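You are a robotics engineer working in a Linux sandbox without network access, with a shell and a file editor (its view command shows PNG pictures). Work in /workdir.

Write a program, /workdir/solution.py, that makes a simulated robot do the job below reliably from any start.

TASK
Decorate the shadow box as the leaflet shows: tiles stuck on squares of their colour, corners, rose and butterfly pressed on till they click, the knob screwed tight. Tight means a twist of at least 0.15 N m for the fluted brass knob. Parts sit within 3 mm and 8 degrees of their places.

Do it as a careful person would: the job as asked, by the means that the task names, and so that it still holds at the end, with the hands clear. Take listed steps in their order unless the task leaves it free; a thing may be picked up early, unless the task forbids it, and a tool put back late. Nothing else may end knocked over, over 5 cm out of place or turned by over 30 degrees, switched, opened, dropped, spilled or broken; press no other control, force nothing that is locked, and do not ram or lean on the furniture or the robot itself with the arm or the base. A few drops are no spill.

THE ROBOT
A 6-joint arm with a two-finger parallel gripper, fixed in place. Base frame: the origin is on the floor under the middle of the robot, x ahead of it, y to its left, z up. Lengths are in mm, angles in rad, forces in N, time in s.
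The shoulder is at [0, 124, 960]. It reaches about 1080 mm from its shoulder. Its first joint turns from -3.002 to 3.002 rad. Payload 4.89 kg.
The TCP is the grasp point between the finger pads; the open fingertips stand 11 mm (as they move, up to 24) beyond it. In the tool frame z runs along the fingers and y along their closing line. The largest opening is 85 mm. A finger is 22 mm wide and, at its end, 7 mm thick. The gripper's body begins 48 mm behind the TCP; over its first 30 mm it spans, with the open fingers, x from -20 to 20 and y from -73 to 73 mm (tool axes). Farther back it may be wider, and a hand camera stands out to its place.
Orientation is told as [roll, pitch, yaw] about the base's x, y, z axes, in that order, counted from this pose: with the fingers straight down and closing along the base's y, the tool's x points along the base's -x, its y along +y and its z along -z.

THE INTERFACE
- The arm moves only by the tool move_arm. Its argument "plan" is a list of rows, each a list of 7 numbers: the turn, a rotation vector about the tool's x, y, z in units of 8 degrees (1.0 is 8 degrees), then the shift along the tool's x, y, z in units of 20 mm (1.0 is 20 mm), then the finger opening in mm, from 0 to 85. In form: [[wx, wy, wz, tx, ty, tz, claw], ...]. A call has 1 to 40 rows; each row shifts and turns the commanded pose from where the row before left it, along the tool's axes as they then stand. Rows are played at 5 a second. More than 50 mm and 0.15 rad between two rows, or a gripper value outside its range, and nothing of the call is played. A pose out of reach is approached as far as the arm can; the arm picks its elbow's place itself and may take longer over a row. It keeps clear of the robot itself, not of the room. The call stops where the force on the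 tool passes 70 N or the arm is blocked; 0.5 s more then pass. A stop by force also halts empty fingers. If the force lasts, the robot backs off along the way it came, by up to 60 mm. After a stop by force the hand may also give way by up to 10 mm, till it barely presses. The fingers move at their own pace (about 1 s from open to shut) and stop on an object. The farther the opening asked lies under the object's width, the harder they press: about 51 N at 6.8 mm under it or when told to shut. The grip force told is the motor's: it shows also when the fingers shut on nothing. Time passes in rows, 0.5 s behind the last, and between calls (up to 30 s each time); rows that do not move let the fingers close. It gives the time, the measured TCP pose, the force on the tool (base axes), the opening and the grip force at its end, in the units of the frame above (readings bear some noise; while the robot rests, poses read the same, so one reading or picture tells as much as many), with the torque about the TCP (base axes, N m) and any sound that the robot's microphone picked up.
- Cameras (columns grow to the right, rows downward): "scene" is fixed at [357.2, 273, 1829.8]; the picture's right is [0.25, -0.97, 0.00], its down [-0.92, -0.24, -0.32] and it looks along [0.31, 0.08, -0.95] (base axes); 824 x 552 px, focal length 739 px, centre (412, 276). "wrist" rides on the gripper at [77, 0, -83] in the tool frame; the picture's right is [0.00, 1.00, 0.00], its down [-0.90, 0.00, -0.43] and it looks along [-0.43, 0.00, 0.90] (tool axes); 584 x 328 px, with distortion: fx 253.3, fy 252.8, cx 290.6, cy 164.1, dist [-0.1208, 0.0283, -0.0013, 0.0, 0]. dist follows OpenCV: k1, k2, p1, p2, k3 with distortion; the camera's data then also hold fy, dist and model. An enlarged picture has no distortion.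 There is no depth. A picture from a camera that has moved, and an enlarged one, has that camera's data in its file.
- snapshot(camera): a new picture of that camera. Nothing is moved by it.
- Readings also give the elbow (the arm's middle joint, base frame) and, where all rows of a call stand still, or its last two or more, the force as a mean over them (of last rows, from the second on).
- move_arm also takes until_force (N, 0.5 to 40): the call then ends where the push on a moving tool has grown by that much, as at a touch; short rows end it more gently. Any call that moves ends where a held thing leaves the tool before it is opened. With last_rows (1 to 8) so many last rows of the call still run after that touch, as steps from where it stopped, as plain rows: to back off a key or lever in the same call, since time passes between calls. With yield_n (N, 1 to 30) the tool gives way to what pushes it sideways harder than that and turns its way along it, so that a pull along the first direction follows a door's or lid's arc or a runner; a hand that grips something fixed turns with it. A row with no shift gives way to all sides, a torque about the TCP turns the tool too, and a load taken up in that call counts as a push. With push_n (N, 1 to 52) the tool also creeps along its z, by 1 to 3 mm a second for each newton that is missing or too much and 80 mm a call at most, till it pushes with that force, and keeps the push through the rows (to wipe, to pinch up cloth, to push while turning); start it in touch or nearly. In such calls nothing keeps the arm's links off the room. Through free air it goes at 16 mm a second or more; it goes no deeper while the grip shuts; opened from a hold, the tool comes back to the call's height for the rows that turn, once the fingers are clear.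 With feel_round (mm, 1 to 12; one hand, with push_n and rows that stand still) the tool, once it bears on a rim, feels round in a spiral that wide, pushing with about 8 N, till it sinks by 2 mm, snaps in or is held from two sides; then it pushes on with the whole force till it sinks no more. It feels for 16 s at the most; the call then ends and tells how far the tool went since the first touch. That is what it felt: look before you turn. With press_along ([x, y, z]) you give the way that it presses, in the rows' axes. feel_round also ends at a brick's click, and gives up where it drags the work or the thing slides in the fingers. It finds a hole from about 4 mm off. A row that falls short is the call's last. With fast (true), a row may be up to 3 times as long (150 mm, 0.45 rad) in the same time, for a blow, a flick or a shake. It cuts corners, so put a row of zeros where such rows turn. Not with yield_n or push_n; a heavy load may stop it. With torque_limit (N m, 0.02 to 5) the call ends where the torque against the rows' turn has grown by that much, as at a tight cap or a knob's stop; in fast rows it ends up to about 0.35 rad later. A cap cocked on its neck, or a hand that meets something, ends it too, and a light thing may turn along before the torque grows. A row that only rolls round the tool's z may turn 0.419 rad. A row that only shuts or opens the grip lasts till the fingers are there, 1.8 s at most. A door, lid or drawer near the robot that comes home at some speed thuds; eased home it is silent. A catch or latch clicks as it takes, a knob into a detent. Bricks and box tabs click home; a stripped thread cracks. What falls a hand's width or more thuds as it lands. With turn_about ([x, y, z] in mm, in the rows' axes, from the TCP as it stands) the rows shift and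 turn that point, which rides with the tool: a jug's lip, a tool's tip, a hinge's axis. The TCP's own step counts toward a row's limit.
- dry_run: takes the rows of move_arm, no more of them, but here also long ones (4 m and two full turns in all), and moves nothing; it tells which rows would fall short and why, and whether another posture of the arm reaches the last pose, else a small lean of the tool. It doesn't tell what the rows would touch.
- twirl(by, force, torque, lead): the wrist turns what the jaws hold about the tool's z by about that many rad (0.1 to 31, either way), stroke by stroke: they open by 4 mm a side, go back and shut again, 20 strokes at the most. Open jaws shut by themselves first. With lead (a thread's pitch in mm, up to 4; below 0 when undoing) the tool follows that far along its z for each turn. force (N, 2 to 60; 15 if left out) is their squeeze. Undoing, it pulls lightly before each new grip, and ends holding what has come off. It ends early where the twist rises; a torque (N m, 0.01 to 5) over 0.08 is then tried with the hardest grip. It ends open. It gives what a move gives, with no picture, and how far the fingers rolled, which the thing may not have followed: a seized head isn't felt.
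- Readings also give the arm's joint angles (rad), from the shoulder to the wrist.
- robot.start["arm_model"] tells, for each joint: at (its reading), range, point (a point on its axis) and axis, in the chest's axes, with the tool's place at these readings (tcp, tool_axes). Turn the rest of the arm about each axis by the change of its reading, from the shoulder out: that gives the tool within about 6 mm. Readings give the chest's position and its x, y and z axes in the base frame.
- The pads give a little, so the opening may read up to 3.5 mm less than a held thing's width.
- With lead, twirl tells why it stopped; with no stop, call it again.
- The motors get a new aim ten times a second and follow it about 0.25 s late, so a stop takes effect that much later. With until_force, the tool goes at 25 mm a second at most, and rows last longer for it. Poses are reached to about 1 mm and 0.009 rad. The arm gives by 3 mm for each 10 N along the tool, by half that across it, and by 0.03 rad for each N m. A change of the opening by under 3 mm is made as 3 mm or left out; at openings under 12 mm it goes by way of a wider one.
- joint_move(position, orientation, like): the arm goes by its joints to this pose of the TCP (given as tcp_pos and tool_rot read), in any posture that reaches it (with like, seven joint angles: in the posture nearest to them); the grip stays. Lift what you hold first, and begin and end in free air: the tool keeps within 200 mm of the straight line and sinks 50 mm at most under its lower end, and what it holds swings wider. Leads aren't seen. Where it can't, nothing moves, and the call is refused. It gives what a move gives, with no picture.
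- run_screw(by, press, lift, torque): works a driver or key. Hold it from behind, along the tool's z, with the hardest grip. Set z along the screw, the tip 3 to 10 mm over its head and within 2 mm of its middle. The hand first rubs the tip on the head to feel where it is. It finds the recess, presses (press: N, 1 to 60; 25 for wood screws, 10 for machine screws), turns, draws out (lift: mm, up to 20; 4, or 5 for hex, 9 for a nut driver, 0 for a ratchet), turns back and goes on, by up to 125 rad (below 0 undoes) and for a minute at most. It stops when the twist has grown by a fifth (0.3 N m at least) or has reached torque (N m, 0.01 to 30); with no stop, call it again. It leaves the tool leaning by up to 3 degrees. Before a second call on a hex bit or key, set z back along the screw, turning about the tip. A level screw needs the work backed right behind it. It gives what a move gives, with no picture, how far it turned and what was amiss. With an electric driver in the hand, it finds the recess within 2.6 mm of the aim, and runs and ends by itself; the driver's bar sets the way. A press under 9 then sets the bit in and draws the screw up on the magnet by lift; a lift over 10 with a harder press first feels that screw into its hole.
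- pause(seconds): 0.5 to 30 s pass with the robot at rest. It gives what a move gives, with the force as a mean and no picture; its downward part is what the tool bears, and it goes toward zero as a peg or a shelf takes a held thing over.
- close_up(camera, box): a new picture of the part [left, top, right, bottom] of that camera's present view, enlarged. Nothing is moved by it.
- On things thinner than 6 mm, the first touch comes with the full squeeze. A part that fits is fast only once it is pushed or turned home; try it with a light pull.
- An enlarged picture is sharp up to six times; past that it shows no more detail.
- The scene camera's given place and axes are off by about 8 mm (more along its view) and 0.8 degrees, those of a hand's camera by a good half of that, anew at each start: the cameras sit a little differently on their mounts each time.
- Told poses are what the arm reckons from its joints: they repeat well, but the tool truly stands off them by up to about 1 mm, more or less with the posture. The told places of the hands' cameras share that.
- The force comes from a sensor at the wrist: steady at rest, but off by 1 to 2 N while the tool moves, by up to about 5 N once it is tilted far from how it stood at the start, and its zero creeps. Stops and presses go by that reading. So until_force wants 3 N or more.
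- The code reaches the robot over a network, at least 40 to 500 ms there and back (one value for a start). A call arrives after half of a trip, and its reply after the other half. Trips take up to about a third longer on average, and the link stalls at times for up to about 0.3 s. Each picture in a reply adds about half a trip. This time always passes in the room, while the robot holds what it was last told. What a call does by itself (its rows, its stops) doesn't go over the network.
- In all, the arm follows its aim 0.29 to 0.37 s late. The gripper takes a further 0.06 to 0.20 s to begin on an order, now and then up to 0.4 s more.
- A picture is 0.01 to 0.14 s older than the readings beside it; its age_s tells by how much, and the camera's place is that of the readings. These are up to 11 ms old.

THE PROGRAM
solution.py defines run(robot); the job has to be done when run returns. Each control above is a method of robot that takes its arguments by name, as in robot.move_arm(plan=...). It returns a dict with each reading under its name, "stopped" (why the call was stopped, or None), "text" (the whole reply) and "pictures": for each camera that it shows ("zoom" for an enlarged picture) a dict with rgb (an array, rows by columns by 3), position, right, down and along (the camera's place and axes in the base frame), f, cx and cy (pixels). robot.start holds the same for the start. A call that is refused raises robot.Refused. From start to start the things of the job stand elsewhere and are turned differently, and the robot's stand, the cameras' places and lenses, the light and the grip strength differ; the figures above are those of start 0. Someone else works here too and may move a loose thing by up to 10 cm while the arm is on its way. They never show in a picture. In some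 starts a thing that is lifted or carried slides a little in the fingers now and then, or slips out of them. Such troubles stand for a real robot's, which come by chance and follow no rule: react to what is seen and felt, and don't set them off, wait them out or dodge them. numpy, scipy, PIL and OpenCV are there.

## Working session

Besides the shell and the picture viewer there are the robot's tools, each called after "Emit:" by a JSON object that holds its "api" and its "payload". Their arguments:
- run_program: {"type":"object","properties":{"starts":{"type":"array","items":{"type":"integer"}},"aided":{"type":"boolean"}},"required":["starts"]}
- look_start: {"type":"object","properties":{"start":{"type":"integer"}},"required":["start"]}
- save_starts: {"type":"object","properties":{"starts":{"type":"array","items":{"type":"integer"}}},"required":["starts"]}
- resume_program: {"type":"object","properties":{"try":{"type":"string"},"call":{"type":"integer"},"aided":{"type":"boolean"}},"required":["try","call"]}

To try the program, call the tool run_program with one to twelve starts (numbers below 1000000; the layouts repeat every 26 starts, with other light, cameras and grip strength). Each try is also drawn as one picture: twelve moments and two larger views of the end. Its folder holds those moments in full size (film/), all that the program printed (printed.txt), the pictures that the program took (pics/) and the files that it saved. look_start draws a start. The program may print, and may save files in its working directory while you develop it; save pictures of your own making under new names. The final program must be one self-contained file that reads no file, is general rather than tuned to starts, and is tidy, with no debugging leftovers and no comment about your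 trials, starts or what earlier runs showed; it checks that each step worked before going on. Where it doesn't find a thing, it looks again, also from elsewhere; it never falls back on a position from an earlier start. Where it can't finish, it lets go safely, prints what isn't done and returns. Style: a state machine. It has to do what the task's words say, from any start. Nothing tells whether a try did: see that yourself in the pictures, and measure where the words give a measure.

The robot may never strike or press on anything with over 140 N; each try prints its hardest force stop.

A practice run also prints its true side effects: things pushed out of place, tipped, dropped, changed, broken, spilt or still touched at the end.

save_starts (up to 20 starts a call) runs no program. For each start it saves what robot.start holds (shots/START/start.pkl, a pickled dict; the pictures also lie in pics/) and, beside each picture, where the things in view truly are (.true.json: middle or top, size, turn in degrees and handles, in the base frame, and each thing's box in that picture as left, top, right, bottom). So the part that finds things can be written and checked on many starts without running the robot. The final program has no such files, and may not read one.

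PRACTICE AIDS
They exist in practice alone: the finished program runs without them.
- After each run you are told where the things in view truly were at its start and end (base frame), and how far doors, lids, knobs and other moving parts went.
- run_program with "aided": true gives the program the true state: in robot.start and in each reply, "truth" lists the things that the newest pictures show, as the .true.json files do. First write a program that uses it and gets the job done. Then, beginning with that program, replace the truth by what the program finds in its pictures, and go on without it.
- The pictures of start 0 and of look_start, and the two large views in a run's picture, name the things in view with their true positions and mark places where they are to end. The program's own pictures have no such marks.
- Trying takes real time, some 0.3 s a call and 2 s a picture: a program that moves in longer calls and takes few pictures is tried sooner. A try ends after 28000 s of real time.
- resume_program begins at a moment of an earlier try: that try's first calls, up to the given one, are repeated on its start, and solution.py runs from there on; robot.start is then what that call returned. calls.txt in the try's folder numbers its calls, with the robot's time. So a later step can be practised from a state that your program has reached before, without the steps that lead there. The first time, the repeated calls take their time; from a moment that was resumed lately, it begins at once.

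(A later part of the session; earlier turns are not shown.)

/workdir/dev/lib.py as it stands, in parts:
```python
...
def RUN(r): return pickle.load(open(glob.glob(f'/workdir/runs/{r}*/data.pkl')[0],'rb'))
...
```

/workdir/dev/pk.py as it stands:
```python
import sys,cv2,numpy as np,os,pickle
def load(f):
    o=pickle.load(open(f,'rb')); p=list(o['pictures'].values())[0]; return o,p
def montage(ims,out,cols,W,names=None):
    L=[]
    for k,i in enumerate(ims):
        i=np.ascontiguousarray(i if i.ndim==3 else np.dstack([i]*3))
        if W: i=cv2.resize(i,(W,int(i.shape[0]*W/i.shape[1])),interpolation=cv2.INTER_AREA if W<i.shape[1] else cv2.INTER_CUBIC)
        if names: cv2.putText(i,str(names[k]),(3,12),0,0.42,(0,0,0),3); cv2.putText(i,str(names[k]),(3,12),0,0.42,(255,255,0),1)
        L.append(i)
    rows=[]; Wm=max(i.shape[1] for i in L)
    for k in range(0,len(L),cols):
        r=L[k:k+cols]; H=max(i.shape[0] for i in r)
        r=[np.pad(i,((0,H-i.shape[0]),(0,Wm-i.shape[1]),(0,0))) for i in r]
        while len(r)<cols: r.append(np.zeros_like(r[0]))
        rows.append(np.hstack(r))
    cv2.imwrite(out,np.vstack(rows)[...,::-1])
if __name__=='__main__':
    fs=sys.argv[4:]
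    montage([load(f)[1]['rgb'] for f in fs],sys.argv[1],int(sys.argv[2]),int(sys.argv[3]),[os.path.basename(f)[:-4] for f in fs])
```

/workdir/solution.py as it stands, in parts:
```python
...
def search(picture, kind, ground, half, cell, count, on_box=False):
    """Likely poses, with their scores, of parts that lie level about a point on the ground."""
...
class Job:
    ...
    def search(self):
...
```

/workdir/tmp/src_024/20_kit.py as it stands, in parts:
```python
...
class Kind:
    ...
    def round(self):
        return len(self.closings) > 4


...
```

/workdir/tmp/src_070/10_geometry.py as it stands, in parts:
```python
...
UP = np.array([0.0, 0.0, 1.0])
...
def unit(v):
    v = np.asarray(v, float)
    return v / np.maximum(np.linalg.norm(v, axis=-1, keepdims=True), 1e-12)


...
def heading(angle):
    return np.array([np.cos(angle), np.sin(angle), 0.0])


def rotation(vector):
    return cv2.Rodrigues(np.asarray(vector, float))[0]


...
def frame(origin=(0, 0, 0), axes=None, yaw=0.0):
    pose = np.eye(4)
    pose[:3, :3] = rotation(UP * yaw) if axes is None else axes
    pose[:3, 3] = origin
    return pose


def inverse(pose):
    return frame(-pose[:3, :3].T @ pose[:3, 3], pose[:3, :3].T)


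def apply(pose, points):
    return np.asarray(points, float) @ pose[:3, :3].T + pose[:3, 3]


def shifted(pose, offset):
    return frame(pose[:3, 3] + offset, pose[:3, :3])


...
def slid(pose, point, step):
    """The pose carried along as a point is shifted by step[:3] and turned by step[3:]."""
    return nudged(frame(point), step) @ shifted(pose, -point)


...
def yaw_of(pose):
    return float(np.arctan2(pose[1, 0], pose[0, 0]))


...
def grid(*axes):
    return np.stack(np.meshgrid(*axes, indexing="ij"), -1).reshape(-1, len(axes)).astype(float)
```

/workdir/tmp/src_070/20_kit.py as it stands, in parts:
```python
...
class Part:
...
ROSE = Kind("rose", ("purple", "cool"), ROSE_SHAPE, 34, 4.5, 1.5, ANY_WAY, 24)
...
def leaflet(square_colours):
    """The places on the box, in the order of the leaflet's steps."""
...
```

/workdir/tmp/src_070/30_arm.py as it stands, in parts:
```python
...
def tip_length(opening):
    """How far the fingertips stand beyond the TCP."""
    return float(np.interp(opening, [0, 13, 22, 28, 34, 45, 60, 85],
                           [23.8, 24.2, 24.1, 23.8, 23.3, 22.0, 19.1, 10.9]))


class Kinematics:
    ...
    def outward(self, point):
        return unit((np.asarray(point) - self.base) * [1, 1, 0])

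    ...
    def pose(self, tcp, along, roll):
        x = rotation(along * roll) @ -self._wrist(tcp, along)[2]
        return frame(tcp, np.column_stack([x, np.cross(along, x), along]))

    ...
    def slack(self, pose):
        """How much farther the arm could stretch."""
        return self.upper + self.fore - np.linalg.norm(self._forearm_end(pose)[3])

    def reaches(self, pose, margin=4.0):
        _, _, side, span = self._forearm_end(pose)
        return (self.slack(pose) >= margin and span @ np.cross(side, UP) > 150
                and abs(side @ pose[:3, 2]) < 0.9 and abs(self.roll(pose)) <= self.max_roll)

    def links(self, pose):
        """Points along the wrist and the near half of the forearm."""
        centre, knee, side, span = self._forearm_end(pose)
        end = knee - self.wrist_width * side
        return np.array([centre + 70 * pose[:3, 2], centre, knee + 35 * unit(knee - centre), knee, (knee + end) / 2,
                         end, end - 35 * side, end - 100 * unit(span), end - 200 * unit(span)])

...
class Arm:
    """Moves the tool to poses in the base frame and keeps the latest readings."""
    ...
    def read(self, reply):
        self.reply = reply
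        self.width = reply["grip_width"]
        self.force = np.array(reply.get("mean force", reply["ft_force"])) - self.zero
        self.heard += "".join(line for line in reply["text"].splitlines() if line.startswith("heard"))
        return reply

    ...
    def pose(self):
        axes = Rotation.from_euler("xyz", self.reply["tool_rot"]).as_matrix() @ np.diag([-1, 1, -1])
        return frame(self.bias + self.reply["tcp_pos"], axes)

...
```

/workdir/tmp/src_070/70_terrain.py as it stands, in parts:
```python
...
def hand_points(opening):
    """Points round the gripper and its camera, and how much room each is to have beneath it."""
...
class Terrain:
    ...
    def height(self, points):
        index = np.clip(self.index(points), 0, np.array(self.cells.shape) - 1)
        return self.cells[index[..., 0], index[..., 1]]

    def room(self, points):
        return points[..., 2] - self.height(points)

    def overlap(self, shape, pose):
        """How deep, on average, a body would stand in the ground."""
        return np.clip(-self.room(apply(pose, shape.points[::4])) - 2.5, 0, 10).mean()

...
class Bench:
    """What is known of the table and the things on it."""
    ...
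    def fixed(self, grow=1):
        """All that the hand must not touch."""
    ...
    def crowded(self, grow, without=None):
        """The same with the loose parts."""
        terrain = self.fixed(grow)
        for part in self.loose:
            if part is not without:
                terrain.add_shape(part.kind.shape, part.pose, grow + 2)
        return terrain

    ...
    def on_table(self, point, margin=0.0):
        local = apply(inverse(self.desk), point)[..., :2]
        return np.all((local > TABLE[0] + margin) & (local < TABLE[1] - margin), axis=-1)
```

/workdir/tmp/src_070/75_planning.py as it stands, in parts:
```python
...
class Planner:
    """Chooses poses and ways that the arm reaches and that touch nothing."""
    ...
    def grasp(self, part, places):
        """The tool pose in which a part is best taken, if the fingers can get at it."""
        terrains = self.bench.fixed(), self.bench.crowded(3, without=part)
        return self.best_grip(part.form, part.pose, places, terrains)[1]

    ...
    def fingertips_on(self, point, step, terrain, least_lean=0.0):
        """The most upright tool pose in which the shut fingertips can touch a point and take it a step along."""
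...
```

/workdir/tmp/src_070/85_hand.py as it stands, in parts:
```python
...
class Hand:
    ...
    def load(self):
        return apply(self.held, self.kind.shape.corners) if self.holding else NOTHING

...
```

View /workdir/tmp/m2029b.png

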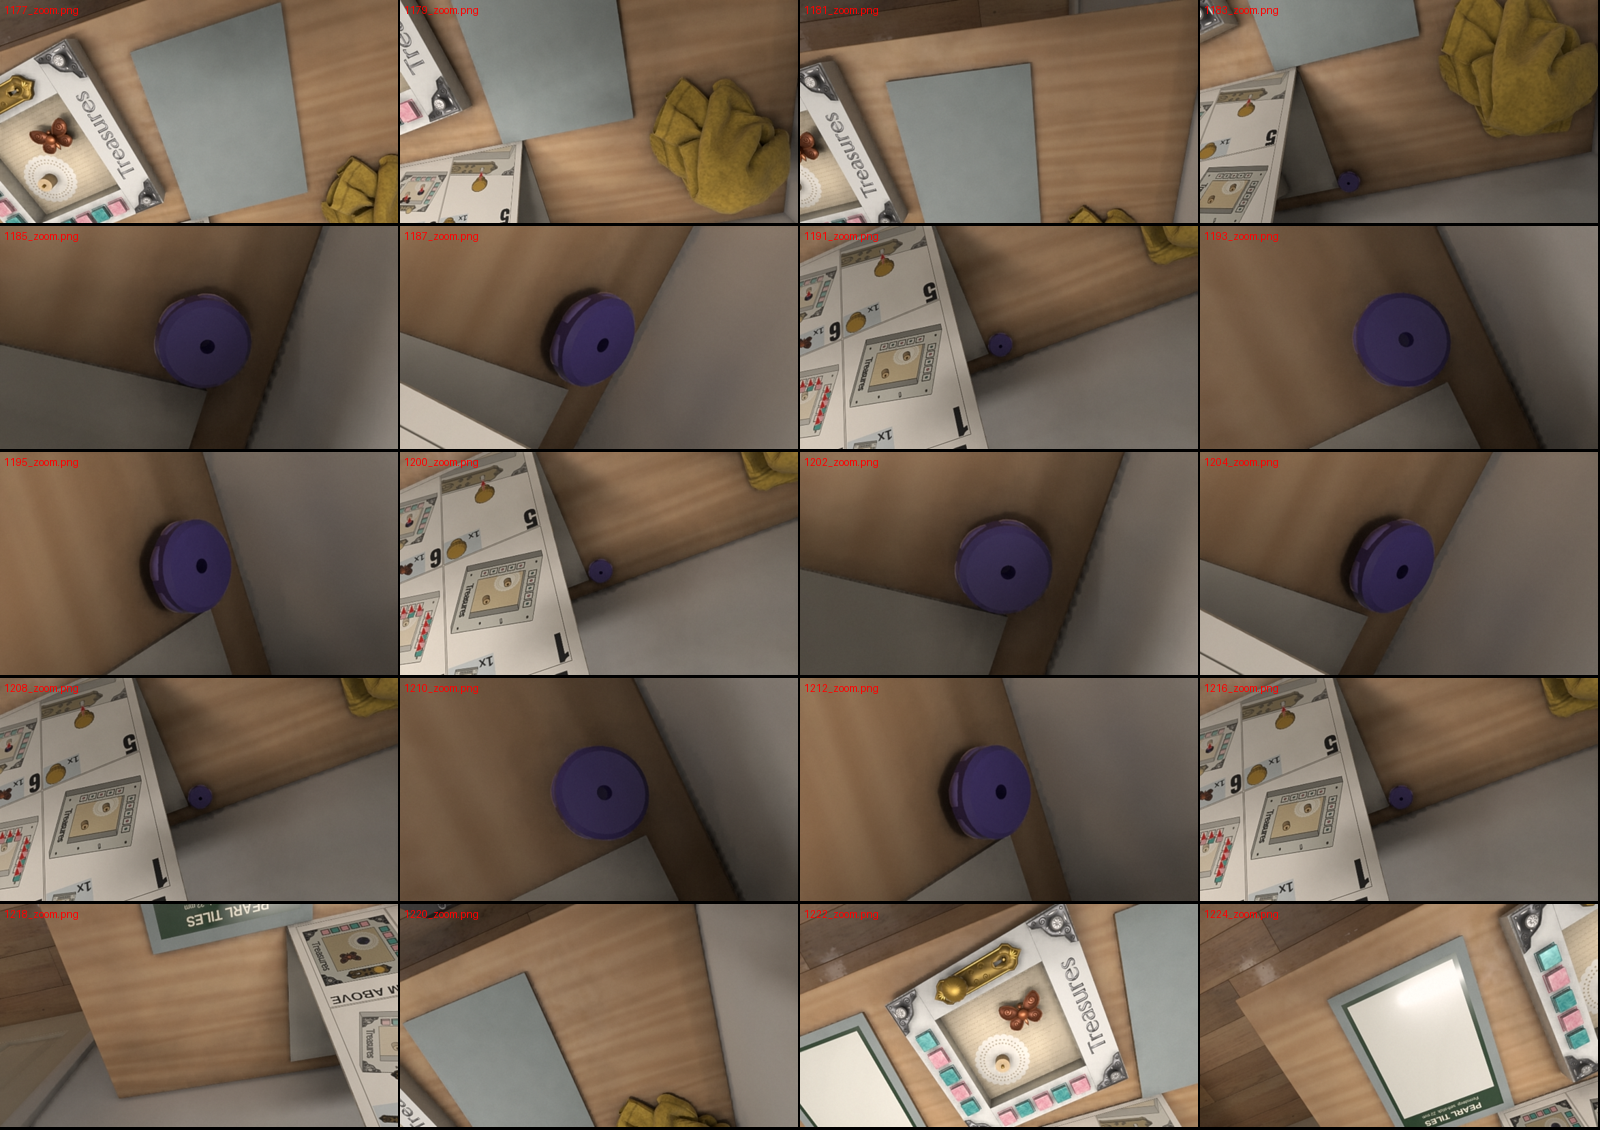

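```bash
cd /workdir; sed -n 913,1049p solution.py; cat dev/lib.py | head -60; cat dev/hook.py | head -80; grep -n "class Kinematics" -A95 solution.py
```

```text
# ---------------------------------------------------------------- keeping clear

TABLE = np.array([[-190, -500], [335, 580]])  # in the frame of the boards; walls may stand just past the far corner
LEAFLET = np.linspace(np.linspace((142, -208, 0), (142, 208, 0), 20),
                      np.linspace((272, -208, 266), (272, 208, 266), 20), 50)
HEAP_HEIGHT = 70.0
USUAL_TABLE_HEIGHT = 730.0
NOTHING = np.zeros((0, 3))


def ball(radius):
    directions = grid(*[(-1, 0, 1)] * 3)
    return radius * unit(directions[directions.any(1)])


@lru_cache(maxsize=64)
def hand_points(opening):
    """Points round the gripper and its camera, and how much room each is to have beneath it."""
    tip, inner = tip_length(opening), opening / 2
    tips = grid(np.linspace(-11, 11, 7), [inner, inner + 4, inner + 8], [tip])
    finger = np.vstack([grid([-12, 0, 12], [inner, inner + 14], [tip - 15]),
                        grid([-16, 0, 16], [inner + 10, inner + 28], [tip - 36])])
    body = np.vstack([grid([-22, 22], [0, 30, 55 + opening / 4], [-45]),
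                      grid([-22, 0, 22], [50, 72], [-78]), grid([-40, 40], [0, 30], [-80]),
                      ball(28) + (82, 0, -93), ball(28) + (-52, 0, -120)])
    points = np.vstack([tips, finger, body])
    room = np.repeat([0.5, 2.0, 5.0], [len(tips), len(finger), len(body)])
    return np.vstack([points, points * [1, -1, 1]]), np.r_[room, room]


class Terrain:
    """A map, in 1 mm cells, of how high things stand on the table."""

    ORIGIN = np.array([-420, -720])

    def __init__(self, desk):
        self.to_desk = inverse(desk)
        self.cells = np.full((900, 1440), desk[2, 3], np.float32)

    def index(self, points):
        return np.int32(np.round(apply(self.to_desk, points)[..., :2] - self.ORIGIN))

    def add(self, points, grow=0):
        """Raises the ground under a convex body to the height of its top."""
        polygon = cv2.convexHull(self.index(points))[:, 0]
        low, high = np.maximum(polygon.min(0) - grow - 1, 0), np.maximum(polygon.max(0) + grow + 2, 0)
        window = self.cells[low[0]:high[0], low[1]:high[1]]
        if window.size:
            mask = np.zeros(window.shape, np.uint8)
            polygon = [np.int32(polygon - low)[:, ::-1]]
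            cv2.fillPoly(mask, polygon, 1)
            cv2.polylines(mask, polygon, True, 1, max(2 * grow, 1))
            window[mask > 0] = np.maximum(window[mask > 0], points[:, 2].max())

    def add_shape(self, shape, pose, grow):
        for solid in shape.solids:
            self.add(apply(pose, solid.reshape(-1, 3)), grow)

    def height(self, points):
        index = np.clip(self.index(points), 0, np.array(self.cells.shape) - 1)
        return self.cells[index[..., 0], index[..., 1]]

    def room(self, points):
        return points[..., 2] - self.height(points)

    def overlap(self, shape, pose):
        """How deep, on average, a body would stand in the ground."""
        return np.clip(-self.room(apply(pose, shape.points[::4])) - 2.5, 0, 10).mean()

    def level_round(self, points):
        """How far round each point the ground is level."""
        steps = cv2.morphologyEx(self.cells, cv2.MORPH_GRADIENT, np.ones((3, 3)))
        return ndimage.distance_transform_edt(steps < 0.1)[tuple(self.index(points).T)]


class Bench:
    """What is known of the table and the things on it."""

    def __init__(self, desk, box):
        self.desk = desk
        self.box = box
        self.places = []
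        self.loose = []
        self.heaps = []

    def ground(self, grow=0):
        """What a part may lie on."""
        terrain = Terrain(self.desk)
        for side in (-1, 1):
            board = raised(rectangle(*BOARD_HALF) + (0, side * BOARD_APART), BOARD_HEIGHT)
            terrain.add(apply(self.desk, board), max(grow - 1, 0))
        terrain.add(apply(self.box, raised(rectangle(BOX_HALF), -BOX_DEPTH)))
        terrain.add_shape(BOX_TOP, self.box, grow)
        return terrain

    def fixed(self, grow=1):
        """All that the hand must not touch."""
        terrain = self.ground(grow)
        for place in self.places:
            if place.done:
                terrain.add_shape(place.kind.shape, self.box @ place.seat, grow)
            elif place.entry:
                terrain.add(apply(self.box @ place.seat, raised(circle(POST_RADIUS), 0)), grow)
                if place.kind is KNOB:
                    terrain.add(apply(self.box @ place.seat, raised(circle(3), place.entry)), grow)
                else:
                    terrain.add_shape(PIN, self.box @ place.seat @ frame(place.pin), grow)
        for ledge in LEAFLET[1:]:
            terrain.add(apply(self.desk, np.vstack([ledge, ledge + (150, 0, 0)])), 10)
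        for wall in (grid([TABLE[1, 0], 480], [-720, 720], [900]), grid([-420, 480], [TABLE[1, 1], 720], [900])):
            terrain.add(apply(self.desk, wall))
        for heap in self.heaps:
            terrain.add(heap)
        return terrain

    def crowded(self, grow, without=None):
        """The same with the loose parts."""
        terrain = self.fixed(grow)
        for part in self.loose:
            if part is not without:
                terrain.add_shape(part.kind.shape, part.pose, grow + 2)
        return terrain

    def over_box(self, point, margin=0.0):
        return abs(apply(inverse(self.box), point)[:2]).max() < BOX_HALF + margin

    def on_table(self, point, margin=0.0):
        local = apply(inverse(self.desk), point)[..., :2]
        return np.all((local > TABLE[0] + margin) & (local < TABLE[1] - margin), axis=-1)


# ---------------------------------------------------------------- planning moves

GAP = 4.5
HOVER = 45.0
STRAIGHT = 0.2
import glob,sys,pickle,time,json
sys.path.insert(0,'/workdir/dev')
from pk import montage,load
for _f in sorted(glob.glob('/workdir/src/*.py')): exec(compile(open(_f).read(),_f,'exec'))
np.set_printoptions(precision=2,suppress=True,linewidth=170)
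def D(s): return pickle.load(open(glob.glob(f'/workdir/runs/00[89]_start{s}/data.pkl')[0],'rb'))
def white_of(d):
    p=Picture(d['pics'].get('cal0_0') or d['pics']['cal0'],d['C']); pts=np.array([(a*sx,b*sy,0) for a,b in ((90,90),(95,118),(118,95)) for sx in(1,-1) for sy in (1,-1)])
    px=p.project(apply(d['B'],pts)); c=np.median(sample(blur(p.rgb,2),px[p.shows(px)][None])[0],0); return c/c[1]
def overlay(view,shape,pose,crop=1.25,size=230,gain=1.3):
    p=view.picture; im=np.uint8(np.clip(p.rgb*gain,0,255)); c=p.project(apply(pose,shape.middle)); r=crop*shape.radius*p.scale_at(apply(pose,shape.middle)); k=size/2/r
    M=np.array([[k,0,size/2-k*c[0]],[0,k,size/2-k*c[1]]]); im=cv2.warpAffine(im,M,(size,size),flags=cv2.INTER_CUBIC)
    pts,n,px,w=view.edges(shape,pose,0.3)
    for q,ww in zip(p.project(apply(pose,pts)),w):
        q=M@[*q,1]; cv2.circle(im,(int(q[0]*8),int(q[1]*8)),4,(0,255,0) if ww>0.5 else (255,0,0),-1,cv2.LINE_AA,3)
    return im
def unpk(q):
    p=Picture.__new__(Picture); p.__dict__.update(q); p.rgb=np.float32(cv2.imdecode(q['rgb'],1)); p.hidden=np.unpackbits(q['hidden'])[:p.rgb[...,0].size].reshape(p.rgb.shape[:2]); return p
def RUN(r): return pickle.load(open(glob.glob(f'/workdir/runs/{r}*/data.pkl')[0],'rb'))
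def views_of(f): return [View(unpk(q),f['colours']) for q in f['pics']]
def setup(r,at=None):
    d=RUN(r); n=max(k for k in d['snaps'] if at is None or k<=at); s=pickle.loads(d['snaps'][n])
    class R: start=d['start']
    arm=Arm(R); arm.read(s['reply']); arm.__dict__.update(s['arm']); b=Bench(s['desk'],s['box']); b.heaps=s['heaps']; b.places=leaflet([c if c in TILES else 'pink' for c in (s['colours']+['pink']*10)[:10]])
    for p,x in zip(b.places,s['done']): p.done=x
    b.loose=[Part([k for k in KINDS if k.name==n][0],p,sc) for n,p,sc in s['loose']]
    return d,arm,b,Planner(arm,b)
def picfile(r,call):
    calls=[int(l.split()[0]) for l in open(f'/workdir/runs/{r}/calls.txt') if 'close_up' in l]
    files=sorted(glob.glob(f'/workdir/runs/{r}/pics/*_zoom.png'),key=lambda f:int(f.split('/')[-1].split('_')[0]))
    return files[int(np.argmin(abs(np.array(calls)-int(call))))]

# ---- development hooks
import pickle,time,traceback
np.set_printoptions(precision=2,suppress=True,linewidth=200)
_L=open('log.txt','w')
def log(*a): _L.write(' '.join(map(str,a))+'\n'); _L.flush()
_T={}; _T0=time.time(); CAP=5400
class Spy:
    def __init__(s,r): s._r=r; s.start=r.start; s.Refused=r.Refused; s.n=0; s.truth=r.start.get('truth',[]); s.verbose=False
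    def __getattr__(s,name):
        def call(**k):
            t0=time.time(); o=getattr(s._r,name)(**k); s.n+=1; _T[name]=_T.get(name,0)+time.time()-t0
            if o.get('pictures'): s.truth=o.get('truth',[])
            opt={a:round(float(b),2) for a,b in k.items() if a not in('plan','camera','box','press_along')}
            extra=[l for l in o['text'].split('\n') if l.split(':')[0] not in ('clock','tcp_pos','tool_rot','ft_force','moment','grip_width','gripper_force','joint angles','elbow','chest position','chest axes','mean force','truth',"joints allow a turn about the tool's z of") and 'picture' not in l and l.strip()]
            if name not in('close_up','snapshot') and (set(opt)-{'until_force'} or (o['stopped'] and 'was asked' not in o['text']) or 'heard' in o['text'].lower() or s.verbose):
                log(f'   #{s.n} {name}',opt,'z%.1f'%o['tcp_pos'][2],'F',o.get('mean force',o['ft_force']),'M',o['moment'],'w',o['grip_width'],' | '.join(extra)[:300])
            return o
        return call
_FITS=[]
def _pk(p): return dict(told=p.told,pose=p.pose,f=p.f,centre=p.centre,rgb=cv2.imencode('.png',np.uint8(np.clip(p.rgb,0,255)))[1],hidden=np.packbits(p.hidden))
def _wrap(owner,name,after):
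    get=(lambda:owner[name]) if isinstance(owner,dict) else (lambda:getattr(owner,name)); f=get()
    def g(*a,**k):
        r=f(*a,**k); after(r,*a,**k); return r
    owner.__setitem__(name,g) if isinstance(owner,dict) else setattr(owner,name,g)
CORNER_UNDER,BUTTERFLY_UNDER,TRIM_UNDER=[k.underside for k in UPTURNED.values()]
_NAMES={id(v):k for k,v in list(globals().items()) if isinstance(v,Shape)}
def _near(p):
    t=min(SPY.truth,key=lambda t:np.linalg.norm(p-t.get('centre',[0,0,0])),default=None)
    return t if t and np.linalg.norm(p-t.get('centre',[0,0,0]))<25 else None
def _vs(shape,pose):
    p=apply(pose,(TILE_SHAPE if shape is TILE_TOP else shape).middle); t=_near(p)
    return ('| truth d %s yaw %.1f tilt %s'%(p-t['centre'],np.degrees(wrap(yaw_of(pose)-np.radians(t['yaw']),np.pi/2 if shape is TILE_TOP else 2*np.pi)),t['tilt']) if t else ''),t
def _fit(r,shape,views,pose,freedom,*a,**k):
    if len(views)==1:
        d=difference(r[0],pose); R=views[0].picture.tool[:3,:3]; s,t=_vs(shape,r[0]) if shape not in (PIN,DOT) else ('',None)
        log(f'   fit[{len(_FITS)}] #{SPY.n}',_NAMES[id(shape)],'agree %.2f'%r[1],'d(tool)',d[:3]@R,np.degrees(d[3:]@R).round(1),s)
        _FITS.append(dict(shape=_NAMES[id(shape)],pics=[_pk(v.picture) for v in views],guess=pose,pose=r[0],agree=r[1],truth=t,freedom=freedom,colours=views[0].colours))
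def _rest(r,kind,views,guess,ground):
    s,t=_vs(kind.shape,r[0]); log(f'   locate[{len(_FITS)}] #{SPY.n}',kind.name,'agree %.2f'%r[1],r[0][:3,3].round(1),'yaw %.0f tilt %.1f'%(np.degrees(yaw_of(r[0])),np.degrees(tilt_of(r[0]))),s)
    _FITS.append(dict(shape=_NAMES[id(kind.face[0])],kind=kind.name,pics=[_pk(v.picture) for v in views],guess=guess,pose=r[0],agree=r[1],truth=t,colours=kind.face[1]))
_wrap(globals(),'fit',_fit); _wrap(globals(),'resting_pose',_rest)
_wrap(View,'__init__',lambda r,s,p,c:setattr(s,'colours',c))
_wrap(Eyes,'survey',lambda r,s,*a,**k:log(f'   survey #{SPY.n}',' '.join('%s(%.0f,%.0f)%.2f'%(p.kind.name[:4],*apply(inverse(s.bench.desk),p.pose[:3,3])[:2],p.score) for p in s.bench.loose)))
_wrap(globals(),'calibrate',lambda r,v,h:log('   calibrate',len(v),r[0][:3,3],r[1][:3,3],'yaw %.2f rms %.2f'%(np.degrees(yaw_of(r[1])),r[2])))
_wrap(globals(),'find_boards',lambda r,*a,**k:log('   boards %.2f'%r[0],r[1][:3,3],'%.1f'%np.degrees(yaw_of(r[1]))))
_SNAPS={}
def _snap(j):
    b=j.bench; a=j.arm
    _SNAPS[SPY.n]=pickle.dumps(dict(desk=b.desk,box=b.box,colours=[p.kind.colours[0] for p in b.places[:10]],done=[p.done for p in b.places],loose=[(p.kind.name,p.pose,p.score) for p in b.loose],heaps=b.heaps,C=j.eyes.camera.correction,white=j.eyes.camera.white,arm={k:getattr(a,k) for k in('bias','bias_samples','aim','claw')},reply={k:v for k,v in a.reply.items() if k!='pictures'},lens={k:(v if k!='rgb' else v.shape) for k,v in j.eyes.camera.lens.items()}))
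def _restore(robot):
    import glob
    r,n=[l.split() for l in open('/workdir/dev/resume.txt') if abs(float([c.split()[1] for c in open(f'/workdir/runs/{l.split()[0]}/calls.txt') if c.split()[0]==l.split()[1]][0])-robot.start['clock'])<3][0]; d=pickle.load(open(glob.glob(f'/workdir/runs/{r}*/data.pkl')[0],'rb')); s=pickle.loads(d['snaps'][int(n)])
    robot.start=dict(d['start'],pictures=dict(wrist=dict(s['lens'],rgb=np.zeros(s['lens']['rgb'])))); robot.n=int(n)
    j=Job(robot); b=j.bench; b.desk,b.box,b.heaps=s['desk'],s['box'],s['heaps']; b.places=leaflet(s['colours']) if len(s['done'])==18 else leaflet(['pink']*10)[-len(s['done']):]
    for p,x in zip(b.places,s['done']): p.done=x
    b.loose=[Part([k for k in KINDS if k.name==n][0],p,sc) for n,p,sc in s['loose']]
    j.eyes.camera.correction,j.eyes.camera.white=s['C'],s['white']; j.arm.read(s['reply']); j.arm.__dict__.update(s['arm'])
    j.find_box=lambda:State.CHOOSE; j.unreviewed=[p for p in b.places if p.kind.tile]
    return j
def _save(job):
    b=job.bench
    pickle.dump(dict(fits=_FITS,desk=b.desk,box=b.box,C=job.eyes.camera.correction,white=job.eyes.camera.white,heaps=b.heaps,snaps=_SNAPS,start={k:v for k,v in job.robot.start.items() if k!='pictures'}),open('data.pkl','wb'))
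def _state(name):
    f=getattr(Job,name)
    def g(s):
        if name=='choose': _snap(s)
        if time.time()-_T0>CAP: raise RuntimeError('real time cap')
        if name not in('choose','check','pick'): log(('' if name=='locate' else '  ')+name.upper(),f'#{SPY.n}',s.part.kind.name if s.part and name=='locate' else '')
        try: return f(s)
        except Exception as e: log('  !!',name,repr(e),'w',s.arm.width); raise
    setattr(Job,name,g)
for _s in State:
    if _s is not State.DONE: _state(_s.name.lower())
_wrap(Planner,'grasp',lambda r,s,p,pl,*a:r is not None and log('   grasp open',opening_for(p.kind,inverse(r)@p.pose),'lean %.0f tooltilt %.0f roll %.1f slack %.0f'%(np.degrees(lean_of(inverse(r)@p.pose)),180-np.degrees(tilt_of(r)),s.kinematics.roll(r),s.kinematics.slack(r))))
_wrap(Planner,'drag',lambda r,s,p:log('   drag tooltilt %.0f'%(180-np.degrees(tilt_of(r[0]))),r[2],'to',slid(p.pose,*r[1:])[:3,3]))
_wrap(Hand,'take',lambda r,s,*a:log('   took w',s.arm.width,s.held[:3,3]))
_wrap(Hand,'lower_onto',lambda r,s,seat,e=0:log('   put_on',(s.arm.pose@s.held-seat)[:3,3],'F',s.arm.force))
_wrap(Hand,'press_with_fingertips',lambda r,s,*a:log('   press_on %.2f'%r))
273:class Kinematics:
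274-    """Closed-form posture of the arm, elbow up, from the robot's own arm model."""
275-
276-    def __init__(self, start):
277-        model = start["arm_model"]
278-        points = np.array(model["point"]) + start["chest position"]
279-        tcp = np.array(model["tcp"]) + start["chest position"]
280-        side, link, along = (np.array(model["axis"][k]) for k in (1, 5, 6))
281-        self.base = points[0]
282-        self.offset = (points[5] - points[0]) @ side
283-        self.wrist_width = (points[5] - points[4]) @ side
284-        self.upper, self.fore = (np.linalg.norm(np.cross(points[k + 1] - points[k], side))
285-                                 for k in (2, 3))
286-        self.wrist_link = abs((points[6] - points[5]) @ link)
287-        self.hand = (tcp - points[5]) @ along
288-        self.max_roll = model["range"][6][1] - 0.06
289-
290-    def outward(self, point):
291-        return unit((np.asarray(point) - self.base) * [1, 1, 0])
292-
293-    def _wrist(self, tcp, along):
294-        centre = tcp - self.hand * along
295-        x, y = centre[:2] - self.base[:2]
296-        swivel = np.arctan2(y, x) - np.arcsin(min(1.0, self.offset / np.hypot(x, y)))
297-        side = heading(swivel + np.pi / 2)
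298-        return centre, side, unit(np.cross(along, side))
299-
300-    def roll(self, pose):
301-        """The angle of the last joint: 0 with the camera on the robot's side."""
302-        link = self._wrist(pose[:3, 3], pose[:3, 2])[2]
303-        return float(np.arctan2(link @ pose[:3, 1], -link @ pose[:3, 0]))
304-
305-    def pose(self, tcp, along, roll):
306-        x = rotation(along * roll) @ -self._wrist(tcp, along)[2]
307-        return frame(tcp, np.column_stack([x, np.cross(along, x), along]))
308-
309-    def _forearm_end(self, pose):
310-        centre, side, link = self._wrist(pose[:3, 3], pose[:3, 2])
311-        knee = centre - self.wrist_link * link
312-        return centre, knee, side, knee - self.offset * side - self.base
313-
314-    def slack(self, pose):
315-        """How much farther the arm could stretch."""
316-        return self.upper + self.fore - np.linalg.norm(self._forearm_end(pose)[3])
317-
318-    def reaches(self, pose, margin=4.0):
319-        _, _, side, span = self._forearm_end(pose)
320-        return (self.slack(pose) >= margin and span @ np.cross(side, UP) > 150
321-                and abs(side @ pose[:3, 2]) < 0.9 and abs(self.roll(pose)) <= self.max_roll)
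322-
323-    def links(self, pose):
324-        """Points along the wrist and the near half of the forearm."""
325-        centre, knee, side, span = self._forearm_end(pose)
326-        end = knee - self.wrist_width * side
327-        return np.array([centre + 70 * pose[:3, 2], centre, knee + 35 * unit(knee - centre), knee, (knee + end) / 2,
328-                         end, end - 35 * side, end - 100 * unit(span), end - 200 * unit(span)])
329-
330-    def between(self, start, end, step, turn=0.14):
331-        """Poses that lead the fingertips straight from start to end within the joints' ranges."""
332-        tips = [apply(pose, (0, 0, TIP)) for pose in (start, end)]
333-        rolls = [self.roll(start), self.roll(end)]
334-
335-        def at(share):
336-            along = unit(start[:3, 2] * (1 - share) + end[:3, 2] * share)
337-            tip = tips[0] * (1 - share) + tips[1] * share
338-            return self.pose(tip - TIP * along, along, rolls[0] * (1 - share) + rolls[1] * share)
339-
340-        count = 1
341-        while True:
342-            poses = [at(share) for share in np.linspace(0, 1, count + 1)]
343-            steps = np.reshape([difference(b, a) for a, b in zip(poses, poses[1:])], (-1, 2, 3))
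344-            excess = (np.linalg.norm(steps, axis=2) / (step, turn)).max()
345-            if excess <= 1 or count > 200:
346-                return poses[1:]
347-            count = int(np.ceil(count * excess))
348-
349-
350-class Arm:
351-    """Moves the tool to poses in the base frame and keeps the latest readings."""
352-
353-    def __init__(self, robot):
354-        self.robot = robot
355-        self.kinematics = Kinematics(robot.start)
356-        self.bias = np.zeros(3)
357-        self.bias_samples = 0
358-        self.zero = np.zeros(3)
359-        self.heard = ""
360-        self.read(robot.start)
361-        self.aim = self.pose
362-        self.claw = min(85.0, self.width)
363-
364-    def read(self, reply):
365-        self.reply = reply
366-        self.width = reply["grip_width"]
367-        self.force = np.array(reply.get("mean force", reply["ft_force"])) - self.zero
368-        self.heard += "".join(line for line in reply["text"].splitlines() if line.startswith("heard"))
```

```bash
cd /workdir; python - <<'E'
import glob,re
for f in sorted(glob.glob('runs/*/data.pkl')):
    s=int(re.search(r'start(\d+)',f).group(1))
    if s%26==2029%26: print(f)
E
ls runs/071_start2029/pics/1185*; cat runs/071_start2029/pics/1185_zoom.json | head -c 600; echo; sed -n 1514,1600p solution.py
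```

```text
runs/008_start105/data.pkl
runs/010_start1/data.pkl
runs/011_start1/data.pkl
runs/012_start1/data.pkl
runs/018_start1/data.pkl
runs/020_start1/data.pkl
runs/071_start2029/pics/1185_zoom.json
runs/071_start2029/pics/1185_zoom.png
{"position": [844.9, 282.7, 1087.9], "right": [0.7922, 0.3892, 0.4699], "down": [0.1434, -0.8673, 0.4766], "along": [0.5931, -0.3102, -0.743], "f": 1445.4, "cx": 701.7, "cy": 428.3, "age_s": 0.027}
CLICKING = (16.0, 30.0, 42.0, 54.0)
TIGHT = 0.25
THREAD_PITCH = 1.0


def squared_up(kind, held):
    """A part's pose in the tool's frame once the pads have centred it, and turned it if it is long."""
    if kind.shape is TRIM_SHAPE:
        held = slid(held, TIP * UP, np.r_[0, 0, 0, -np.arctan(held[1, 0] / held[1, 1]) * held[:3, 2]])
    return shifted(held, (0, -held[1, 3], 0))


class Hand:
    """Takes, carries and fastens one part at a time."""

    def __init__(self, robot, arm, planner):
        self.robot = robot
        self.arm = arm
        self.planner = planner
        self.kind = None
        self.held = None  # the part's pose in the tool's frame

    @property
    def holding(self):
        return self.held is not None and abs(self.arm.width - self.kind.width) < 5

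    @property
    def load(self):
        return apply(self.held, self.kind.shape.corners) if self.holding else NOTHING

    def height_over(self, seat):
        return (self.arm.pose @ self.held)[2, 3] - seat[2, 3]

    def carry(self, tool):
        self.arm.move(*self.planner.route(tool, self.load))

    def reach_for(self, tool, opening):
        self.arm.claw = opening
        self.carry(tool @ frame((0, 0, -HOVER)))
        self.arm.approach(tool @ frame((0, 0, -24)))

    def take(self, kind, tool, pose):
        """Goes the last of the way to a part that lies in this pose, shuts the fingers and lifts."""
        arm = self.arm
        arm.settle(tool @ frame((0, 0, -20)), 0.5)
        if arm.feel(20 * tool[:3, 2], 2 * TOUCH, step=2.5):
            if (tool[:3, 3] - arm.pose[:3, 3]) @ tool[:3, 2] > 3:
                raise Setback(f"the fingers met something on the way to the {kind.name}")
            arm.move(shifted(arm.aim, 0.8 * UP))
        arm.rest()
        self.kind, self.held = kind, squared_up(kind, inverse(arm.pose) @ pose)
        arm.grip(kind.width - 10)
        if not self.holding:
            raise Setback(f"the fingers did not get the {kind.name}")
        self.lift()

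    def drag(self, tool, point, step):
        """Sets the shut fingertips on a point of a part and slides it along."""
        arm = self.arm
        arm.grip(0)
        self.carry(shifted(tool, 20 * UP))
        arm.tare()
        if not arm.feel(-35 * UP, TOUCH, step=1.5):
            raise Setback("the fingertips met nothing")
        arm.rub(point, step, DRAGGING)
        arm.move(self.planner.above(arm.aim, 30), step=6.0)

    def lift(self):
        """Lifts the held part; one that turns out to be fast on the box is left there."""
        arm = self.arm
        if self.planner.bench.over_box(arm.pose[:3, 3]) and arm.feel(12 * UP, TOUCH + max(arm.force[2], 0)):
            self.let_go()
            raise Setback(f"the {self.kind.name} is caught on the box")
        arm.move(self.planner.above(arm.aim, 30), step=10.0)

    def let_go(self, back=HOVER):
        arm = self.arm
        self.held = None
        arm.grip(max(arm.claw, arm.width + 2 * GAP))
        arm.move(self.planner.above(arm.aim @ frame((0, 0, -back)), 0), step=12.0)

    def lay_down(self):
        """Lays the part on level ground and tells its pose there."""
        tool = self.planner.resting_place(self.kind, self.held)
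        self.carry(shifted(tool, 35 * UP))
        if not self.arm.feel(-25 * UP, 2 * TOUCH, step=3.0):
            self.arm.feel(-20 * UP, TOUCH, step=1.2)
```

```bash
cd /workdir; cat > tmp/r2029.py <<'E'
exec(open('dev/lib.py').read())
import json
from PIL import Image
d=RUN('020_start1'); print(d['desk'][:3,3],np.degrees(yaw_of(d['desk'])),d['box'][:3,3])
eyes=[];pts=[]
for n in (1185,1187,1193,1195):
    j=json.load(open(f'runs/071_start2029/pics/{n}_zoom.json')); im=np.float32(Image.open(f'runs/071_start2029/pics/{n}_zoom.png').convert('RGB'))
    m=(im[...,2]>1.4*im[...,1])&(im[...,2]>40); y,x=np.nonzero(m); u,v=np.median(x),np.median(y)
    r=np.array(j['along'])+np.array(j['right'])*(u-j['cx'])/j['f']+np.array(j['down'])*(v-j['cy'])/j['f']
    eyes.append(np.array(j['position'])); pts.append(eyes[-1]+r*(742-eyes[-1][2])/r[2]); print(pts[-1], apply(inverse(d['desk']),pts[-1]))
class R: start=d['start']
arm=Arm(R); b=Bench(d['desk'],d['box']); b.heaps=d['heaps']; b.places=leaflet(['pink']*10)
for p in b.places[:-1]: p.done=True
pl=Planner(arm,b)
c=np.mean(pts,0); print('shoulder',arm.kinematics.base,'dist',np.linalg.norm(c-arm.kinematics.base))
for lean in np.arange(0,1.2,0.15): print(round(lean,2),arm.kinematics.slack(arm.kinematics.pose(c+20*UP,unit(np.tan(lean)*arm.kinematics.outward(c)-UP),0)))
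print([ (apply(inverse(b.desk),h).min(0),apply(inverse(b.desk),h).max(0)) for h in b.heaps])
print(apply(inverse(b.desk),arm.kinematics.base))
t=b.fixed(); print(t.height(c)-b.desk[2,3])
E
python tmp/r2029.py
```

```text
[641.03 -45.42 729.44] 0.3730605331049747 [609.61 -33.71 765.44]
[969.08 187.92 742.  ] [329.57 231.19  12.56]
[966.86 187.61 742.  ] [327.34 230.9   12.56]
[967.61 183.15 742.  ] [328.07 226.44  12.56]
[964.85 184.27 742.  ] [325.32 227.57  12.56]
shoulder [ 60.    0.1 960.1] dist 951.2434529009032
0.0 -0.2435531439417673
0.15 35.950951125699476
0.3 68.8923277757616
0.45 97.34400301525989
0.6 120.06463057672624
0.75 135.91740046615246
0.9 144.01187917600078
1.05 143.84766251225824
[(array([100.74, 398.63,  69.  ]), array([329.23, 596.41,  69.  ]))]
[-580.72   49.3   230.66]
2.5738145268405788e-05
```

```bash
cd /workdir; cat >> tmp/r2029.py <<'E'
pose=frame((c[0],c[1],b.desk[2,3]+ROSE.shape.height),rotation(np.array([np.pi,0,0])))
part=Part(ROSE,pose,1.0); b.loose=[part]
print('rose',ROSE.shape.height,ROSE.shape.radius,ROSE.width)
t0=time.time(); print('grasp',pl.grasp(part,b.places[-1:]),time.time()-t0)
obst=b.crowded(0,without=part); kin=arm.kinematics; hand=hand_points(0)
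for way in (110,135,160,180):
    step=np.r_[45*heading(np.radians(way)),0,0,0]; point=pose[:3,3]
    sweep=[slid(pose,point,step*s) for s in (.25,.5,.75,1)]
    print(way,np.mean([obst.overlap(ROSE.shape,p) for p in sweep]),b.on_table(sweep[-1][:3,3],25),pl.fingertips_on(point,step,obst) is not None)
point=pose[:3,3]; best=[]
for lean,side,roll in product(np.arange(0,1.3,0.1),np.arange(-1.6,1.7,0.1),np.arange(-2.8,2.9,0.4)):
    outward=rotation(UP*side)@kin.outward(point)
    tool=kin.pose(point,unit(np.tan(lean)*outward-UP),roll)
    tips=apply(tool,grid([-11,11],[-7,7],[tip_length(0)]))
    tool=shifted(tool,point-tips[tips[:,2]<tips[:,2].min()+0.5].mean(0))
    if kin.reaches(tool,6) and pl.room(tool,obst,hand)>=0: best.append((round(lean,1),round(side,1),round(roll,1)))
print(len(best),best[:60])
E
python tmp/r2029.py | tail -8
```

```text
2.5738145268405788e-05
rose 15.3 18.009233742722095 34
grasp None 0.7621970176696777
110 0.6631631631631631 False False
135 0.17767767767767767 True False
160 0.21521521521521522 True False
180 1.8393393393393394 True False
0 []
```

```bash
cd /workdir; cat >> tmp/r2029.py <<'E'
print('----')
for off in ((-8,8),(-12,0),(-10,10)):
  point=pose[:3,3]+(*off,0); best=[]; rooms=[]
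  for lean,side,roll in product(np.arange(0,1.3,0.1),np.arange(-1.6,0.1,0.1),np.arange(-2.8,2.9,0.4)):
    outward=rotation(UP*side)@kin.outward(point)
    tool=kin.pose(point,unit(np.tan(lean)*outward-UP),roll)
    tips=apply(tool,grid([-11,11],[-7,7],[tip_length(0)]))
    tool=shifted(tool,point-tips[tips[:,2]<tips[:,2].min()+0.5].mean(0))
    if kin.reaches(tool,6):
        h=(obst.room(apply(tool,hand[0]))-hand[1]).min()>=0; l=obst.room(kin.links(tool)[:,None]+pl.link).min()>=0
        rooms.append((h,l))
        if h and l: best.append((round(lean,1),round(side,1),round(roll,1)))
  print(off,len(rooms),np.sum(rooms,0),len(best),[tuple(map(float,x)) for x in best[:30]])
E
python tmp/r2029.py | tail -4
```

```text
----
(-8, 8) 2724 [ 31 481] 2 [(0.9, -0.8, 1.2), (1.0, -0.8, 1.2)]
(-12, 0) 3062 [  8 474] 0 []
(-10, 10) 3005 [ 60 546] 7 [(0.8, -0.9, 1.6), (0.9, -0.9, 1.2), (0.9, -0.9, 1.6), (0.9, -0.8, 1.2), (0.9, -0.8, 1.6), (1.0, -0.8, 1.2), (1.0, -0.8, 1.6)]
```

```bash
cd /workdir; cat > tmp/meas071.py <<'E'
import numpy as np, sys
sys.path.insert(0,'.')
import solution as S
from scipy.optimize import least_squares
D={
2024:"512 438 -88|569 543 2,411 374 2,448 538 3,410 434 -177,509 541 92,538 542 93,411 404 93,479 540 -88,408 464 93,407 494 93,610 544 -178,415 332 2,406 536 -87,618 340 93,615 443 -87",
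2025:"666 416 -91|562 448 -1,561 358 179,607 520 -1,562 478 179,727 520 -1,562 418 -1,667 520 90,697 519 -1,562 388 179,637 520 89,564 519 -91,769 517 -180,562 316 1,766 313 91,768 415 -90",
2026:"571 462 -93|517 568 87,471 529 -93,576 566 177,466 408 87,469 498 -94,469 468 -93,466 438 87,547 567 177,637 562 -3,607 565 -3,464 366 -5,678 558 178,475 570 -91,667 355 88,674 456 -93",
2027:"552 448 -89|552 551 -179,449 447 91,611 552 91,522 551 -89,448 416 0,448 508 -90,448 477 -90,580 552 1,491 551 -89,450 387 90,451 344 0,449 549 -87,655 347 91,653 551 -177,655 449 -88",
2028:"672 339 -92|568 313 -2,569 344 88,676 443 88,572 404 -2,737 440 -92,567 284 88,571 374 178,706 441 -2,616 445 88,646 444 88,574 445 -93,770 234 89,778 437 180,567 241 -3,775 336 -92",
2029:"610 -34 98|625 -136 99,721 -79 99,566 -145 -81,655 -132 9,714 -49 -82,703 40 -82,708 10 -172,712 -19 9,684 -127 99,595 -140 -171,494 52 -81,696 82 -172,726 -120 98,524 -150 8,508 -49 99",
2030:"562 371 -87|462 336 -87,528 473 93,458 396 3,587 475 -177,497 471 -87,460 366 3,618 477 93,463 306 93,557 474 -87,457 426 -178,466 264 3,669 274 93,456 468 -82,660 477 -176,665 375 -87",
2031:"619 355 -86|613 458 -86,582 456 -176,514 379 -176,512 408 -176,553 454 -176,642 460 94,519 319 -86,517 348 94,673 462 -177,522 288 4,714 464 -176,525 247 3,728 260 93,511 450 -86,723 362 -86",
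2032:"552 -409 -135|667 -379 -134,522 -294 135,625 -336 -135,603 -315 135,582 -294 -135,479 -336 45,458 -358 45,646 -357 45,501 -316 135,437 -380 45,696 -409 137,552 -554 46,407 -410 -46,551 -265 -134,625 -482 -135",
2033:"629 351 -90|628 455 -89,526 350 90,568 455 1,599 455 91,526 382 -179,525 411 -90,527 320 91,658 455 -89,689 455 90,526 290 -179,731 454 -179,528 248 1,527 452 -89,732 249 92,732 352 -89",
2034:"671 355 -90|612 459 -90,570 356 180,732 459 -90,701 458 -91,672 459 0,640 459 180,568 385 -91,569 296 -90,568 326 -180,569 415 -90,569 457 -89,774 253 88,570 253 -1,773 457 179,774 355 -90",
2044:"561 362 -86|555 466 3,459 356 -177,615 469 3,462 296 94,460 326 -176,525 464 -86,456 386 -87,455 416 94,495 462 -176,585 467 4,466 254 3,657 470 -175,670 267 92,453 458 -85,664 369 -86"}
P=[p for p in S.leaflet(['pink']*10) if p.kind not in (S.KNOB,S.ROSE,S.BUTTERFLY)]
ref=np.array([S.apply(p.seat,p.kind.shape.middle)[:2] for p in P])
for s,t in D.items():
    b,ps=t.split('|'); b=np.array(b.split(),float); ps=np.array([p.split() for p in ps.split(',')],float)
    best=None
    for k in range(4):
        a=np.radians(b[2]+90*k); R=np.array([[np.cos(a),-np.sin(a)],[np.sin(a),np.cos(a)]])
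        e=np.linalg.norm(((ps[:,:2]-b[:2])@R)[:,None]-ref,axis=2); 
        if best is None or e.min(1).sum()<best.min(1).sum(): best=e
    ang=abs((ps[:,2]-b[2]+45)%90-45)
    print(s,'distinct places',len(set(best.argmin(1))),'worst tile %.1f mm'%best.min(1)[:10].max(),'worst other %.1f mm'%best.min(1)[10:].max(),'worst turn %.0f deg'%ang.max())
E
python tmp/meas071.py; cmp solution.py runs/071_start2044/solution.py && echo same-as-tried; grep -nE "open\(|pickle|truth|imwrite|np\.load|TODO|debug|trial|start [0-9]" solution.py; grep -n "^import\|^from" solution.py; grep -n "def screw" -A9 solution.py | head -14
```

```text
2024 distinct places 15 worst tile 1.0 mm worst other 1.5 mm worst turn 1 deg
2025 distinct places 15 worst tile 2.2 mm worst other 2.0 mm worst turn 2 deg
2026 distinct places 15 worst tile 1.8 mm worst other 1.0 mm worst turn 2 deg
2027 distinct places 15 worst tile 1.9 mm worst other 1.1 mm worst turn 2 deg
2028 distinct places 15 worst tile 1.7 mm worst other 0.6 mm worst turn 2 deg
2029 distinct places 15 worst tile 2.2 mm worst other 1.1 mm worst turn 1 deg
2030 distinct places 15 worst tile 1.5 mm worst other 1.9 mm worst turn 5 deg
2031 distinct places 15 worst tile 1.6 mm worst other 1.3 mm worst turn 1 deg
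2032 distinct places 15 worst tile 1.4 mm worst other 1.3 mm worst turn 2 deg
2033 distinct places 15 worst tile 1.4 mm worst other 1.4 mm worst turn 2 deg
2034 distinct places 15 worst tile 2.2 mm worst other 1.0 mm worst turn 2 deg
2044 distinct places 15 worst tile 1.8 mm worst other 1.6 mm worst turn 2 deg
same-as-tried
7:from dataclasses import dataclass, replace
8:from enum import Enum, auto
9:from functools import lru_cache
10:from itertools import product
12:import cv2
13:import numpy as np
14:from scipy import ndimage
15:from scipy.optimize import least_squares
16:from scipy.spatial import cKDTree
17:from scipy.spatial.transform import Rotation
1734:    def screw(self):
1735-        """Turns the knob down its stud till the twist is there."""
1736-        self.arm.bear(TOUCH / 2)
1737-        for _ in range(5):
1738-            if "rose to the torque" in self.twirl(3, force=20, torque=TIGHT)["text"]:
1739-                return
1740-        raise Setback("the knob does not get tight")
1741-
1742:    def screw_again(self, tool):
1743-        """Backs a knob that has jammed off by two turns, and turns it down anew."""
1744-        self.arm.claw = KNOB.width + 2 * GAP
1745-        self.arm.approach(tool)
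1746-        self.twirl(-2, force=50)
1747-        self.arm.grip(KNOB.width - 10)
```

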